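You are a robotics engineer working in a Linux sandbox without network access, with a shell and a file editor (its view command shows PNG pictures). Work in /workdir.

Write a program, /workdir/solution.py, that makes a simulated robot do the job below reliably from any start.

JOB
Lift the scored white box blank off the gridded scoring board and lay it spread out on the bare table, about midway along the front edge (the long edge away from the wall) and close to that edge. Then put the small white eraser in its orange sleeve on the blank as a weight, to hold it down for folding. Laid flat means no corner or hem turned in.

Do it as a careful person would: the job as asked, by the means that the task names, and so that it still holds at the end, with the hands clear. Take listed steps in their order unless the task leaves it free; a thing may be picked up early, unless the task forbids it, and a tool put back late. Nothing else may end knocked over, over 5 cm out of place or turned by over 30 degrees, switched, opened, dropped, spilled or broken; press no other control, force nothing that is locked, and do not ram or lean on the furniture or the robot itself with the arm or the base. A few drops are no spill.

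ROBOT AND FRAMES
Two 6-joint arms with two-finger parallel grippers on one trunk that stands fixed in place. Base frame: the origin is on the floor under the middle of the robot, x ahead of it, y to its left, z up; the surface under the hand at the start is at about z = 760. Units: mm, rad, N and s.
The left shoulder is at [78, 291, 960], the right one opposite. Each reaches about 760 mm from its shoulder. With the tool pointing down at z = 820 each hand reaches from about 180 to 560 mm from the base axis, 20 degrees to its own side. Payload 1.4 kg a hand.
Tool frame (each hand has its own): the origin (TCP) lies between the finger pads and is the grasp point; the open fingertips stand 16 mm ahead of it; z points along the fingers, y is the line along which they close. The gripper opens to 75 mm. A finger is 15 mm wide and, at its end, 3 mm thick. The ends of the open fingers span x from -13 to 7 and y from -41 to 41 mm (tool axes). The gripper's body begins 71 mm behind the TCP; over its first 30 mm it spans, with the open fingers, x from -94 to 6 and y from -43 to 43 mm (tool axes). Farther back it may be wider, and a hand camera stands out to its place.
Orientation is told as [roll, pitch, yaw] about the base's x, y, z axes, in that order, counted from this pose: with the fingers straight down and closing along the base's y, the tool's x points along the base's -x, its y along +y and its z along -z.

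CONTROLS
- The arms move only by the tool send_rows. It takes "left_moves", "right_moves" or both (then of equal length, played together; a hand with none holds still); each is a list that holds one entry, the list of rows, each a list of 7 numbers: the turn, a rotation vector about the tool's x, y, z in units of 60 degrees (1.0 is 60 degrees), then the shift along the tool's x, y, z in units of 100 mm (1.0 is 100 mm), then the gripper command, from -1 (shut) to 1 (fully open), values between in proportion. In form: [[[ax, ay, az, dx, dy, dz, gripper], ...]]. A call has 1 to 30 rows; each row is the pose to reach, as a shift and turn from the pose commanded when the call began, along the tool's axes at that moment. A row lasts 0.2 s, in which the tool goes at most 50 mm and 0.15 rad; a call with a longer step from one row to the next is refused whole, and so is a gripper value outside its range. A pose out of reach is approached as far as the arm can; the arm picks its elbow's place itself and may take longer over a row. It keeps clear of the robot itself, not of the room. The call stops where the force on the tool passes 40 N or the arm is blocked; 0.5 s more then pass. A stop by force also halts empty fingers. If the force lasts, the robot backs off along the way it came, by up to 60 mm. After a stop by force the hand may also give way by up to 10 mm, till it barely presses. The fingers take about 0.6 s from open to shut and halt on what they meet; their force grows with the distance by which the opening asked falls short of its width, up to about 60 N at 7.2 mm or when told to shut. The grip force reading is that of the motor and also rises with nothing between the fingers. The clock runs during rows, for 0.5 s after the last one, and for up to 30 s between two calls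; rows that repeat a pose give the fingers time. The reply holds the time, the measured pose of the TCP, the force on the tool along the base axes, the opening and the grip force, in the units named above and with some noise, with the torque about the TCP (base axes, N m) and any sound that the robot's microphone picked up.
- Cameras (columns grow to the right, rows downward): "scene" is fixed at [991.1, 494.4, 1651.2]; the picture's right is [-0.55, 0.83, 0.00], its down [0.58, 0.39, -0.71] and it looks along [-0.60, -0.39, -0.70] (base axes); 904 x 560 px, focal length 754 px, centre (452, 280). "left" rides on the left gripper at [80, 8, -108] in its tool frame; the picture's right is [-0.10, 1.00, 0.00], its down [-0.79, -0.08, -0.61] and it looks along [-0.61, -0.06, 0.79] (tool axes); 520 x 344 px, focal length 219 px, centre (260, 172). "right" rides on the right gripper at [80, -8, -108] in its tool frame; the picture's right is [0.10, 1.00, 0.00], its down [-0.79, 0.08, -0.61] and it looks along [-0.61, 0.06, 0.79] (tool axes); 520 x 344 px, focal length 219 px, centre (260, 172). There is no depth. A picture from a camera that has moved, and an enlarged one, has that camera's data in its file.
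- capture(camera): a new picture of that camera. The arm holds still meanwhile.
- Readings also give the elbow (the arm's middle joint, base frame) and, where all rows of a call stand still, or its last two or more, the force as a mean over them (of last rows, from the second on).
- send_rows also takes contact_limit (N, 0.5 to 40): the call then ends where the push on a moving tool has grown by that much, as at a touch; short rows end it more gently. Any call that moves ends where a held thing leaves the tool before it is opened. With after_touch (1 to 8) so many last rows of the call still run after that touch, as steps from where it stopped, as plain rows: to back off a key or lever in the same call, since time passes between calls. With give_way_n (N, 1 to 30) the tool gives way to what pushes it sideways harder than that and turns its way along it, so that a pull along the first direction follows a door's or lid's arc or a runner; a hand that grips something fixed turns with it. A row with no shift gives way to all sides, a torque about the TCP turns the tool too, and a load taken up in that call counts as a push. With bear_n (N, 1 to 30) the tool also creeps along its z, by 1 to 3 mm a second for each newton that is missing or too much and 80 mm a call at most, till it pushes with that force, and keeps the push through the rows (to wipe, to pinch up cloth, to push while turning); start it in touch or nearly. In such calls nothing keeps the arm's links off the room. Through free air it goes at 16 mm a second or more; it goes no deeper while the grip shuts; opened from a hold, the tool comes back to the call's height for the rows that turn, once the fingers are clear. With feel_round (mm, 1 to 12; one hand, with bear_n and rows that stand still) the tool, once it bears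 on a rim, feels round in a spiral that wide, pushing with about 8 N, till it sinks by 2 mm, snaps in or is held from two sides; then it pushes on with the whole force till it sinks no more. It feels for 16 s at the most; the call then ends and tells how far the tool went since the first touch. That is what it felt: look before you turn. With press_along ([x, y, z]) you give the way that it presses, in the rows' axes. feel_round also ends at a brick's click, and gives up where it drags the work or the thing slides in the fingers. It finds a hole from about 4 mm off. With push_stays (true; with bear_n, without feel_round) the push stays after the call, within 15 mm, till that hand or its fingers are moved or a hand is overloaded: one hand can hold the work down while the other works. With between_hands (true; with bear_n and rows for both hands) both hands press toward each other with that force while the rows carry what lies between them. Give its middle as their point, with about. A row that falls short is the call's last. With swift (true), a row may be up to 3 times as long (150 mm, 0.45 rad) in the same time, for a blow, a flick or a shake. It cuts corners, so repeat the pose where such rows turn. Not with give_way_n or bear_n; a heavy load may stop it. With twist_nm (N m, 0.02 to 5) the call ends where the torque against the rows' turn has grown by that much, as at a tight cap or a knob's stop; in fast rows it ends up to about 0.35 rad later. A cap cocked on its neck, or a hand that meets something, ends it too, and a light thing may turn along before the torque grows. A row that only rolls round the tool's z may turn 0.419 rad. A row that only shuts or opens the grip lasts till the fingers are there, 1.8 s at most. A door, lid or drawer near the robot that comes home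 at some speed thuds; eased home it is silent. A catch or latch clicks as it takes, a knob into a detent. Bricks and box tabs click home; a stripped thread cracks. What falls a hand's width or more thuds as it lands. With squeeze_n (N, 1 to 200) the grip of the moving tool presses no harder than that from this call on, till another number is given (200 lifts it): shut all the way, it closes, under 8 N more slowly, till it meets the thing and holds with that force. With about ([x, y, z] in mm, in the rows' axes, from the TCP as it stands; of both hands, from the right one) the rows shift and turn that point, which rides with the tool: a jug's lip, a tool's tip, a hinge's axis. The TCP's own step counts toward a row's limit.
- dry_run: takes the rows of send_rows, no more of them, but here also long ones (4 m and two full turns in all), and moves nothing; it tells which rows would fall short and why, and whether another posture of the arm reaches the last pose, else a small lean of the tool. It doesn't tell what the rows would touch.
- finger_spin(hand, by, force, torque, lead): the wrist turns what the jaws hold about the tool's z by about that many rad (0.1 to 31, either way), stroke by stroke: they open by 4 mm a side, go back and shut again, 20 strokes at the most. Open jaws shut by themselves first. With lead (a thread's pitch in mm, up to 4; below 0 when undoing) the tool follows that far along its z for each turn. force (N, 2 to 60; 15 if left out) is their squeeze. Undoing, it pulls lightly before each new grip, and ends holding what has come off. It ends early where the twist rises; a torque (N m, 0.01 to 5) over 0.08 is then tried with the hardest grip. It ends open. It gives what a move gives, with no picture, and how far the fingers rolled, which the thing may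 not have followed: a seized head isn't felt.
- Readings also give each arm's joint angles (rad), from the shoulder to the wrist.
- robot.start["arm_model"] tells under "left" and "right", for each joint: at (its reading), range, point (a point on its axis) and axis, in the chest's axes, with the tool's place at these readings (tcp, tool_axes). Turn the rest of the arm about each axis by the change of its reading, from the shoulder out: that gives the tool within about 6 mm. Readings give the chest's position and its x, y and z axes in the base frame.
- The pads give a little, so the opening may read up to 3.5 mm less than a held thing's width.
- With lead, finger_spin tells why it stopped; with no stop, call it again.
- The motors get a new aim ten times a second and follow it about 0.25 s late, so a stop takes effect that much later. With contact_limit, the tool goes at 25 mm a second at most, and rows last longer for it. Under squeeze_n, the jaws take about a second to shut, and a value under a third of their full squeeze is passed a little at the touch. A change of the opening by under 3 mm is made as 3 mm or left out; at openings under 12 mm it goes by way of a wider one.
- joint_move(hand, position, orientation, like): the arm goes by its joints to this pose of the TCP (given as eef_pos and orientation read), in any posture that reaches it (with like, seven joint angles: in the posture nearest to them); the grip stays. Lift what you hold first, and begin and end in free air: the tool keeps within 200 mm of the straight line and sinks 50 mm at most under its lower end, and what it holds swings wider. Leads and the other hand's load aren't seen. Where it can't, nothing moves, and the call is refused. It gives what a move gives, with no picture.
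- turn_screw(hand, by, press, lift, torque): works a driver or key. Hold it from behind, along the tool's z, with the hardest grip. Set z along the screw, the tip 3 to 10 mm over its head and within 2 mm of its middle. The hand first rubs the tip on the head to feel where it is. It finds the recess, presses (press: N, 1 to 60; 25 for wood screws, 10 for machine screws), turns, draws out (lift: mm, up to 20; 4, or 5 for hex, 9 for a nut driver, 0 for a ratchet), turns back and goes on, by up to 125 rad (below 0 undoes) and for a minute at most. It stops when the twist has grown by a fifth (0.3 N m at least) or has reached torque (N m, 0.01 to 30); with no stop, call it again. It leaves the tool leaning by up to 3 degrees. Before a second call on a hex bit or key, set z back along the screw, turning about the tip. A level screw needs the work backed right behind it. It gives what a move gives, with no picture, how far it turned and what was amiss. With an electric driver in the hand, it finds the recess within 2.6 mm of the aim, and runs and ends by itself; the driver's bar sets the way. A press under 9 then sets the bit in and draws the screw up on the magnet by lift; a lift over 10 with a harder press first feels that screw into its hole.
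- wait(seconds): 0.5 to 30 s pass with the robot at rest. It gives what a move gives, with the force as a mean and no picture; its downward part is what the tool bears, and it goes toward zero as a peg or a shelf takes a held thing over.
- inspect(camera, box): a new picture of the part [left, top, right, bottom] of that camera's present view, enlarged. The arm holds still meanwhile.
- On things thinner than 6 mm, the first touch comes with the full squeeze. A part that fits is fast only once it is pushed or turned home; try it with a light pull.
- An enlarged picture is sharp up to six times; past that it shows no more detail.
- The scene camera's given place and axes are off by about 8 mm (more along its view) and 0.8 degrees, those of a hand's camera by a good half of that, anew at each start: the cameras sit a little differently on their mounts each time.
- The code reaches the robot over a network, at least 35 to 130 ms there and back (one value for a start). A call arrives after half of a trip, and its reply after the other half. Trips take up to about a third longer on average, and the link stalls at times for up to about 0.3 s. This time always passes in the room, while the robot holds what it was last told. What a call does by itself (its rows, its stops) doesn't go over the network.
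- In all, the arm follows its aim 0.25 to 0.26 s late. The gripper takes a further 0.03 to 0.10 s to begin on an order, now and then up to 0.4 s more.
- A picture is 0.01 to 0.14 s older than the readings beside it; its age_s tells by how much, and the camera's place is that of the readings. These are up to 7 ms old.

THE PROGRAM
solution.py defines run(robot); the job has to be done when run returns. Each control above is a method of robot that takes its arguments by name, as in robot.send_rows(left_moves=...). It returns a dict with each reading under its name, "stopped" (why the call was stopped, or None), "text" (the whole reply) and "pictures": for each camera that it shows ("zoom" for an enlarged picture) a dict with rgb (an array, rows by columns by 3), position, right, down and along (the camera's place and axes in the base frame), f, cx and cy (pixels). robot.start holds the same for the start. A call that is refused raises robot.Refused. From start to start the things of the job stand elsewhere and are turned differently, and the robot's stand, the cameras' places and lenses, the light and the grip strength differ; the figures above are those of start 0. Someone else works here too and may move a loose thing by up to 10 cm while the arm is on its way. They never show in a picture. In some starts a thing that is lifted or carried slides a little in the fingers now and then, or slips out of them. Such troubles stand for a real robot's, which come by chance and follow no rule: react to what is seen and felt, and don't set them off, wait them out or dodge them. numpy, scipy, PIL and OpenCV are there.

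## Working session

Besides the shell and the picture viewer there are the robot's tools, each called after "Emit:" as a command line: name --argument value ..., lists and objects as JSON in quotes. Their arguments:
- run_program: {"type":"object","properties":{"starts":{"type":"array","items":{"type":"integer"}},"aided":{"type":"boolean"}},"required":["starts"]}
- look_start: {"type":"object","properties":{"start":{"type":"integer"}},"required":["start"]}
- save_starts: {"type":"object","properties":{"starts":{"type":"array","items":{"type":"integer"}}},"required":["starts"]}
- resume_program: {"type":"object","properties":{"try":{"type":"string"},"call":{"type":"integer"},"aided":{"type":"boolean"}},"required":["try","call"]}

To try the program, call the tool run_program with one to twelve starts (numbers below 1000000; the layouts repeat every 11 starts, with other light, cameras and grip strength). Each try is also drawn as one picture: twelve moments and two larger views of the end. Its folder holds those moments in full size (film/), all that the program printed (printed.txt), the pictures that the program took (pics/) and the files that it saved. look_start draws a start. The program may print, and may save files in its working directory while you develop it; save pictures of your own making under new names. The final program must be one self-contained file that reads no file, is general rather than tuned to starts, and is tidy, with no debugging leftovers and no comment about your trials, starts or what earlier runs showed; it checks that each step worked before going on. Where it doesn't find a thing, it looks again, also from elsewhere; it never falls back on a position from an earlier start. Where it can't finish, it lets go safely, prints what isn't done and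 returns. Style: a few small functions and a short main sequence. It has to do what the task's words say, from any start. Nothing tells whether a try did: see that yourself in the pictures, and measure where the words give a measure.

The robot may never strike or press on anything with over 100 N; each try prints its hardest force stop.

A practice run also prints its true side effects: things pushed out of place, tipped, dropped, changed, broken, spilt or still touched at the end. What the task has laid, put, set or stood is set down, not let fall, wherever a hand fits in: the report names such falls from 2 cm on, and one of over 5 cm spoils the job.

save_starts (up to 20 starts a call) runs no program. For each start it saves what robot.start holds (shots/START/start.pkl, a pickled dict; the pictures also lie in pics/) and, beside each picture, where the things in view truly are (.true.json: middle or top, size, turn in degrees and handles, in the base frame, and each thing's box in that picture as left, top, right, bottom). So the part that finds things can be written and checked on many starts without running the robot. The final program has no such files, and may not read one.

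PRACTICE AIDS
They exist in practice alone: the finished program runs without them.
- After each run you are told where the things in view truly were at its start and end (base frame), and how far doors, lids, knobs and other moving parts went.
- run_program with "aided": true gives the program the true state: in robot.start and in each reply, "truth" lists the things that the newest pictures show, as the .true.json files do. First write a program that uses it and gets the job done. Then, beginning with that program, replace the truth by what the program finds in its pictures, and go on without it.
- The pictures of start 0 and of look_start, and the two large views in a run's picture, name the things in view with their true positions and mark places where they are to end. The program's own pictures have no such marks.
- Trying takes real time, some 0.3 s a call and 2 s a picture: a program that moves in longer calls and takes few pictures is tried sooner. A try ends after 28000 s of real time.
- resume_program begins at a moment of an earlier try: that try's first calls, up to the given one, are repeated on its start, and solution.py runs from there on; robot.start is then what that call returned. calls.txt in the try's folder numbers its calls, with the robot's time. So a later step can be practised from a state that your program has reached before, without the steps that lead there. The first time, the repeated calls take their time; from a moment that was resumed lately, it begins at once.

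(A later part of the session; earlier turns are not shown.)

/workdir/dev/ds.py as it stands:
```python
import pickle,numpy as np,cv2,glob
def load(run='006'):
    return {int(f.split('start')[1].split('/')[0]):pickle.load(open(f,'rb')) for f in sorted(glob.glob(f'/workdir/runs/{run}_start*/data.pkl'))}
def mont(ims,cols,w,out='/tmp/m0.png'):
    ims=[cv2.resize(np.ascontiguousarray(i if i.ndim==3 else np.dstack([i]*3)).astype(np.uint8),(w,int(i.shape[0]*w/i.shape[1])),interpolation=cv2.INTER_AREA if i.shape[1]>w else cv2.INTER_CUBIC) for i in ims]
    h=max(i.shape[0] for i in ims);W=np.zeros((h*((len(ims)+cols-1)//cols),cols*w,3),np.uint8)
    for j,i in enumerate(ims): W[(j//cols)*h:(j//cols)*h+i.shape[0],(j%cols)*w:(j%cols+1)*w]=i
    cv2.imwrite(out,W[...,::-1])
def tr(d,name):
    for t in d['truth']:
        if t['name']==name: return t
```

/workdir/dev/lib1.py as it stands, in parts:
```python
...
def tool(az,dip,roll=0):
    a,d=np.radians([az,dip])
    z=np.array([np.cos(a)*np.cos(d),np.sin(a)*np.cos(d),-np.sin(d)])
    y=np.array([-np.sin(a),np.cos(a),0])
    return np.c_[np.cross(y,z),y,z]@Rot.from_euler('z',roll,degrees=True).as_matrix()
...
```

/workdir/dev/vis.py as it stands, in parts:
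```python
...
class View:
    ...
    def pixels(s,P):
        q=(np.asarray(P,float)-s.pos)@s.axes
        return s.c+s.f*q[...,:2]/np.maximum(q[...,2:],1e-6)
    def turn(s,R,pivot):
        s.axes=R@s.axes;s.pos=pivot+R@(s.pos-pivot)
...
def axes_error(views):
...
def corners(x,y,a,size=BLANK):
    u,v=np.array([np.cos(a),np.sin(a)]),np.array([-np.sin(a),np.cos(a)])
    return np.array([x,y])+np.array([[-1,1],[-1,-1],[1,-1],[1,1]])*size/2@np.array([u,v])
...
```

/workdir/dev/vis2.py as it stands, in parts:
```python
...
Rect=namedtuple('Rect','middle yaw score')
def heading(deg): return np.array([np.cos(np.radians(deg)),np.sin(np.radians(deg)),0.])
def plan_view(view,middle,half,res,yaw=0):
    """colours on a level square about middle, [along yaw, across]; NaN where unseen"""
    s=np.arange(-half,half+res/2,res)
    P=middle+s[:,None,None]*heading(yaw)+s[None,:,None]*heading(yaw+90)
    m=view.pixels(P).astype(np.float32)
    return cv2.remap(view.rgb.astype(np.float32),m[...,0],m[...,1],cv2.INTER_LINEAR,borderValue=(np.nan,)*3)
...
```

View /tmp/m0.png

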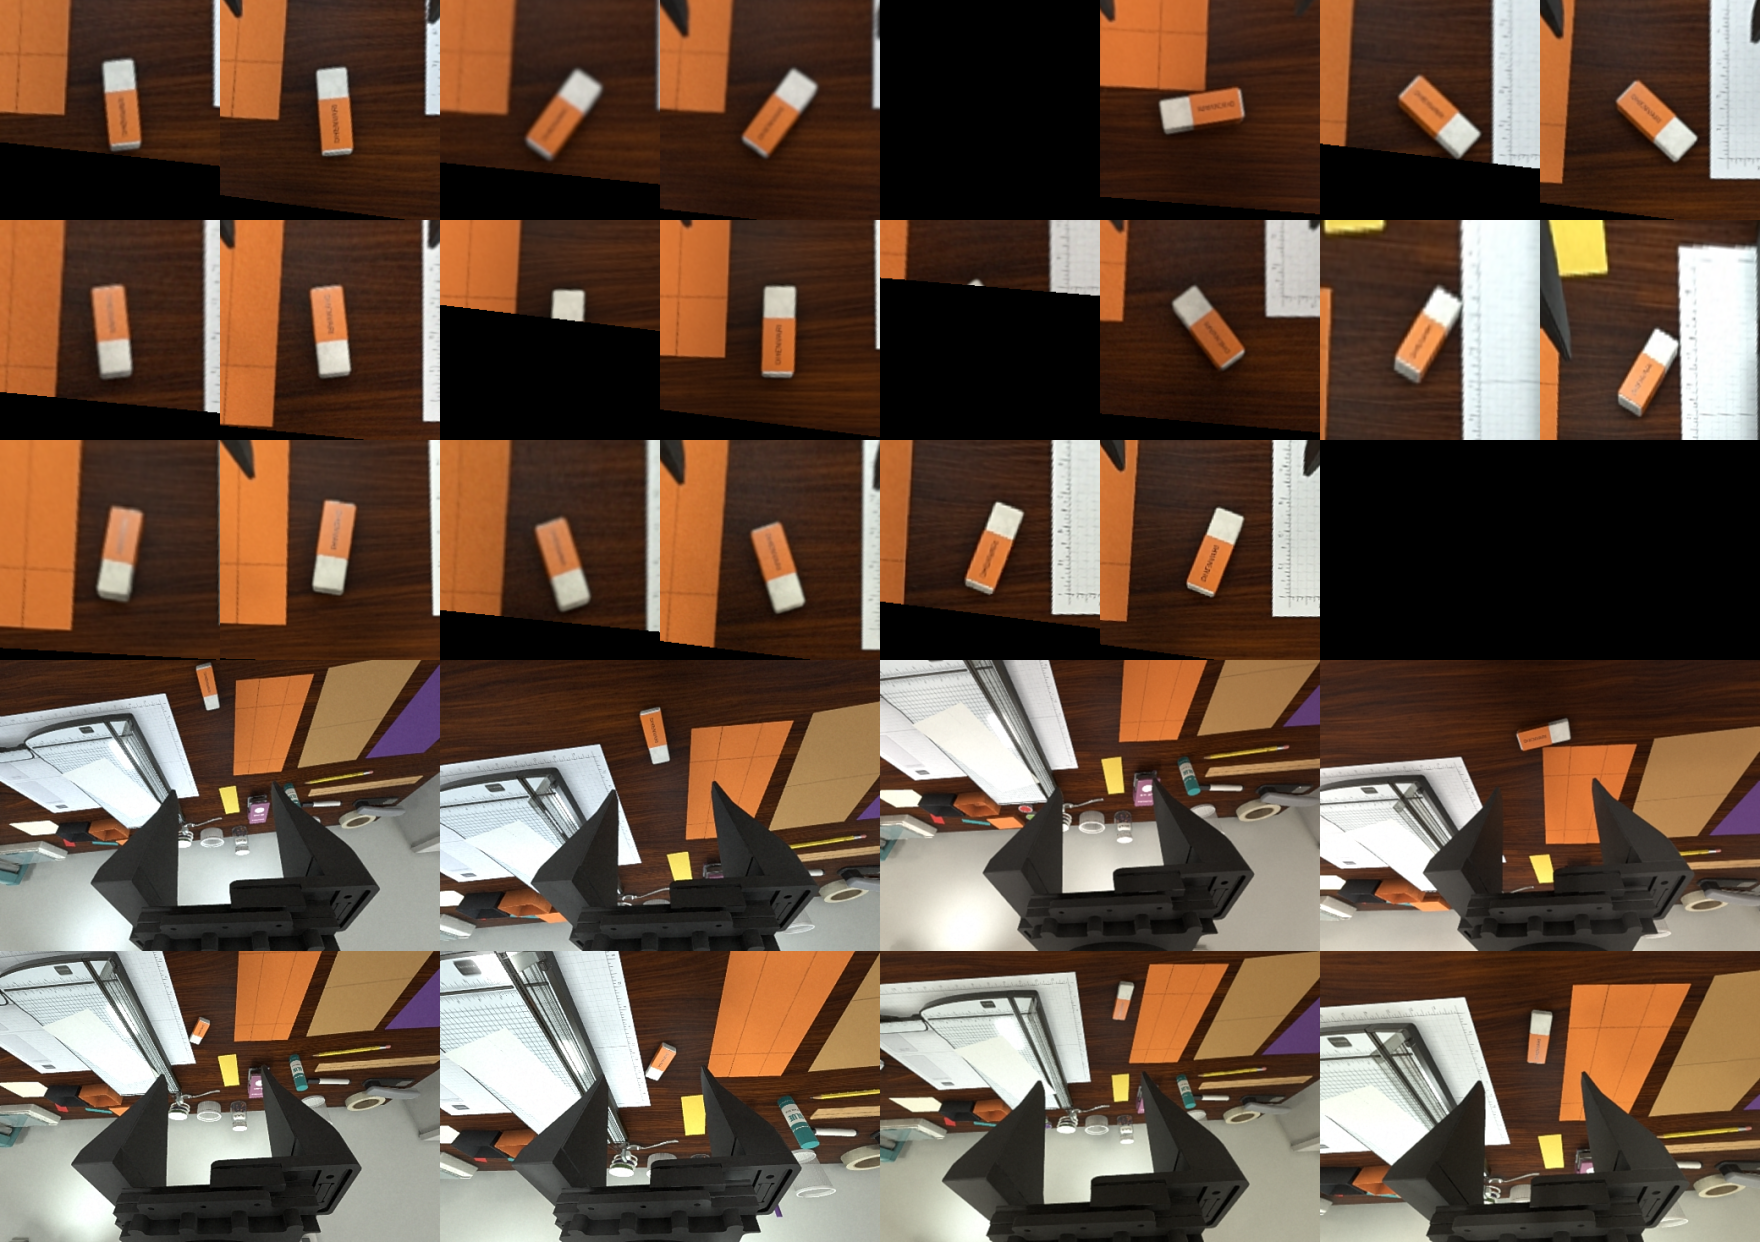

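```bash
cd /workdir/dev; cat > vis3.py <<'E'
from vis2 import *
TABLE_Z=760.;ERASER=np.array([62.,22.,12.]);SLEEVE=40.
def find_eraser(view,near,half,res):
    top=np.nan_to_num(plan_view(view,near,half,res))+4
    r,g,b=np.moveaxis(top,2,0);light=max(np.percentile(r,99),120)
    ramp=lambda v,lo,hi:np.clip((v-lo)/(hi-lo),0,1)
    orange=ramp(r/light,.35,.5)*ramp(r/g,1.25,1.45)*ramp(r/b,1.6,2.1)
    white=ramp(top.min(2)/light,.25,.45)*ramp(top.min(2)/top.max(2),.6,.72)
    s=np.arange(-int(46/res),int(46/res)+1)*res
    best=Rect(near,0,0)
    for yaw in range(-180,180,4):
        u=s[:,None]*heading(yaw)[0]+s*heading(yaw)[1];v=s[:,None]*heading(yaw+90)[0]+s*heading(yaw+90)[1]
        def box(img,lo,hi,grow,hole=0):
            k=(abs(u-(lo+hi)/2)<(hi-lo)/2+grow)&(abs(v)<ERASER[1]/2+grow)
            if hole: k&=~((abs(u-(lo+hi)/2)<(hi-lo)/2+hole)&(abs(v)<ERASER[1]/2+hole))
            return cv2.filter2D(img,-1,(k/k.sum()).astype(np.float32))
        a,m,z=-ERASER[0]/2,SLEEVE-ERASER[0]/2,ERASER[0]/2
        o,w=box(orange,a,m,0),box(white,m,z,0)
        sc=np.minimum(o,w)+(o+w)/2-box(orange,a,m,10,1)-0.5*box(white,m,z,10,1)
        i,j=np.unravel_index(sc.argmax(),sc.shape)
        if sc[i,j]>best.score: best=Rect(near+[i*res-half,j*res-half,0],yaw,sc[i,j])
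    return best
def find_table(view,side):
    """front edge x and the y of the end on that side"""
    res,half=4.,500
    middle=np.array([400,side*750,TABLE_Z]);top=plan_view(view,middle,half,res)+4
    xs,ys=(middle[k]+np.arange(-half,half+1,res) for k in (0,1))
    r,g,b=np.moveaxis(top,2,0)
    wood=(r>1.45*g)&(g<0.3*np.nanpercentile(g,90))
    seen=np.isfinite(g)
    cols=wood.sum(0)>25
    share=wood[:,cols].sum(1)/np.maximum(seen[:,cols].sum(1),1)
    i=np.argmax(np.convolve(share,[1]*6+[-1]*6,'same'))
    along=wood[i+2:i+50].mean(0)>0.25
    return xs[i]-res/2,side*np.max(side*ys[along]),wood
E
cat > /tmp/t.py <<'E'
import sys,time;sys.path.insert(0,'/workdir/dev')
from ds import *;from vis3 import *;from kin import tool
np.set_printoptions(precision=1,suppress=True,linewidth=190)
D=load();ims=[]
for s,d in D.items():
    e=tr(d['erA'],'eraser') or tr(d['erB'],'eraser');c=np.array(e['centre']);out=f'{s}'
    for t,hr in (('erA',(280,2.)),('erB',(80,1.)),('A',(400,2.)),('endR',(400,2.))):
        v=View(d[t]['pic']);v.turn(axes_error([v]).as_matrix(),d[t]['L' if t[1:2]=='r' else 'R'][0]);t0=time.time()
        b=find_eraser(v,np.array(dict(erA=[550,250,772.],erB=c+[0,0,6],A=[700,-100,772.],endR=[500,-600,772.])[t]),*hr)
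        out+=f' |{t} {(b.middle-c)[:2].round().astype(int)} {(b.yaw-e["yaw"]+180)%360-180:.0f} {b.score:.2f}'
        if s==11: out+=f' {time.time()-t0:.1f}s'
    for t,side in(('endL',1),('endR',-1)):
        v=View(d[t]['pic']);v.turn(axes_error([v]).as_matrix(),d[t][t[-1]][0])
        x,y,w=find_table(v,side);out+=f' |{x:.0f} {y:.0f}';ims.append(w*255)
    print(out,np.array(tr(d['B'],'white box blank')['centre'])[:2]-[485,32])
mont(ims,8,200)
d=D[11]['B'];p,R=d['R'];v=View(d['pic']);off=R.T@(v.pos-p);ax=R.T@v.axes
for T,o in ((tool(45,30,90),[-122,-65,161]),(tool(45,30,90),[-150,-60,190]),(tool(45,30,110),[-130,-70,170]),(tool(45,32,90),[-140,-40,180])):
    v.pos=o+T@off;v.axes=T@ax
    from vis import corners
    print(v.pixels(np.c_[np.vstack([corners(0,0,.25),[0,0]]),np.zeros(5)]).round().tolist(),T.T@-np.array(o))
E
python /tmp/t.py
```

```text
11 |erA [ 5 -9] -1 1.85 3.9s |erB [ 0 -3] -1 1.85 1.2s |A [ 5 13] -5 1.09 4.2s |endR [ 193 -767] 27 1.09 4.4s |238 898 |234 -898 [235.   0.]
12 |erA [ -2 -10] -1 1.83 |erB [-1 -8] -1 1.84 |A [ 446 -324] 99 1.00 |endR [ 194 -742] 11 0.90 |250 910 |230 -902 [235.   1.]
13 |erA [311 167] -158 0.39 |erB [1 5] 2 1.72 |A [ 549 -437] -90 1.14 |endR [ 205 -797] -62 1.13 |126 866 |130 -886 [135.   0.]
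14 |erA [-5 -7] -2 1.76 |erB [-7 -4] -2 1.81 |A [ -3 -23] 2 1.77 |endR [ 143 -727] 178 1.11 |190 902 |182 -890 [185.   0.]
15 |erA [ 0 -1] 2 1.81 |erB [0 0] 2 1.83 |A [-18 -51] -2 1.61 |endR [ 108 -749] -146 1.14 |182 910 |178 -882 [185.   0.]
16 |erA [21  8] -94 0.71 |erB [ 0 -7] 2 1.94 |A [-1  8] -6 1.32 |endR [ 175 -764] 42 1.11 |190 910 |182 -734 [185.   0.]
17 |erA [ 373 -329] 55 0.98 |erB [2 1] -1 1.84 |A [ 207 -697] -65 1.23 |endR [ 189 -757] -53 1.08 |182 938 |182 -834 [185.  50.]
18 |erA [0 2] 4 1.62 |erB [-30   1] 4 1.35 |A [ 360 -184] 36 1.07 |endR [  20 -752] -12 1.11 |174 870 |186 -902 [185.   1.]
19 |erA [-1 -8] -1 1.47 |erB [ 3 -3] 3 1.71 |A [ 513 -408] -161 1.12 |endR [ 131 -786] 159 1.27 |234 938 |230 -842 [235.  51.]
20 |erA [ -9 -10] -2 1.78 |erB [-12  -6] -2 1.82 |A [ -1 -10] 2 1.66 |endR [ 123 -750] -154 1.12 |858 906 |174 -738 [185.   0.]
21 |erA [ 3 -4] 1 1.87 |erB [ 0 -4] 1 1.86 |A [5 6] -3 1.71 |endR [ 143 -710] 5 1.10 |186 914 |182 -890 [185.   0.]
[[153.0, 8.0], [122.0, 134.0], [230.0, 149.0], [251.0, 87.0], [205.0, 104.0]] [-40.3 -73.3 195. ]
[[151.0, 32.0], [124.0, 139.0], [223.0, 151.0], [242.0, 94.0], [199.0, 110.0]] [-63.6 -90.3 223.6]
[[148.0, 55.0], [154.0, 166.0], [256.0, 152.0], [258.0, 88.0], [218.0, 118.0]] [-66.  -57.4 207.5]
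[[149.0, 43.0], [120.0, 152.0], [225.0, 160.0], [246.0, 102.0], [200.0, 120.0]] [-70.7 -85.2 203.3]
```

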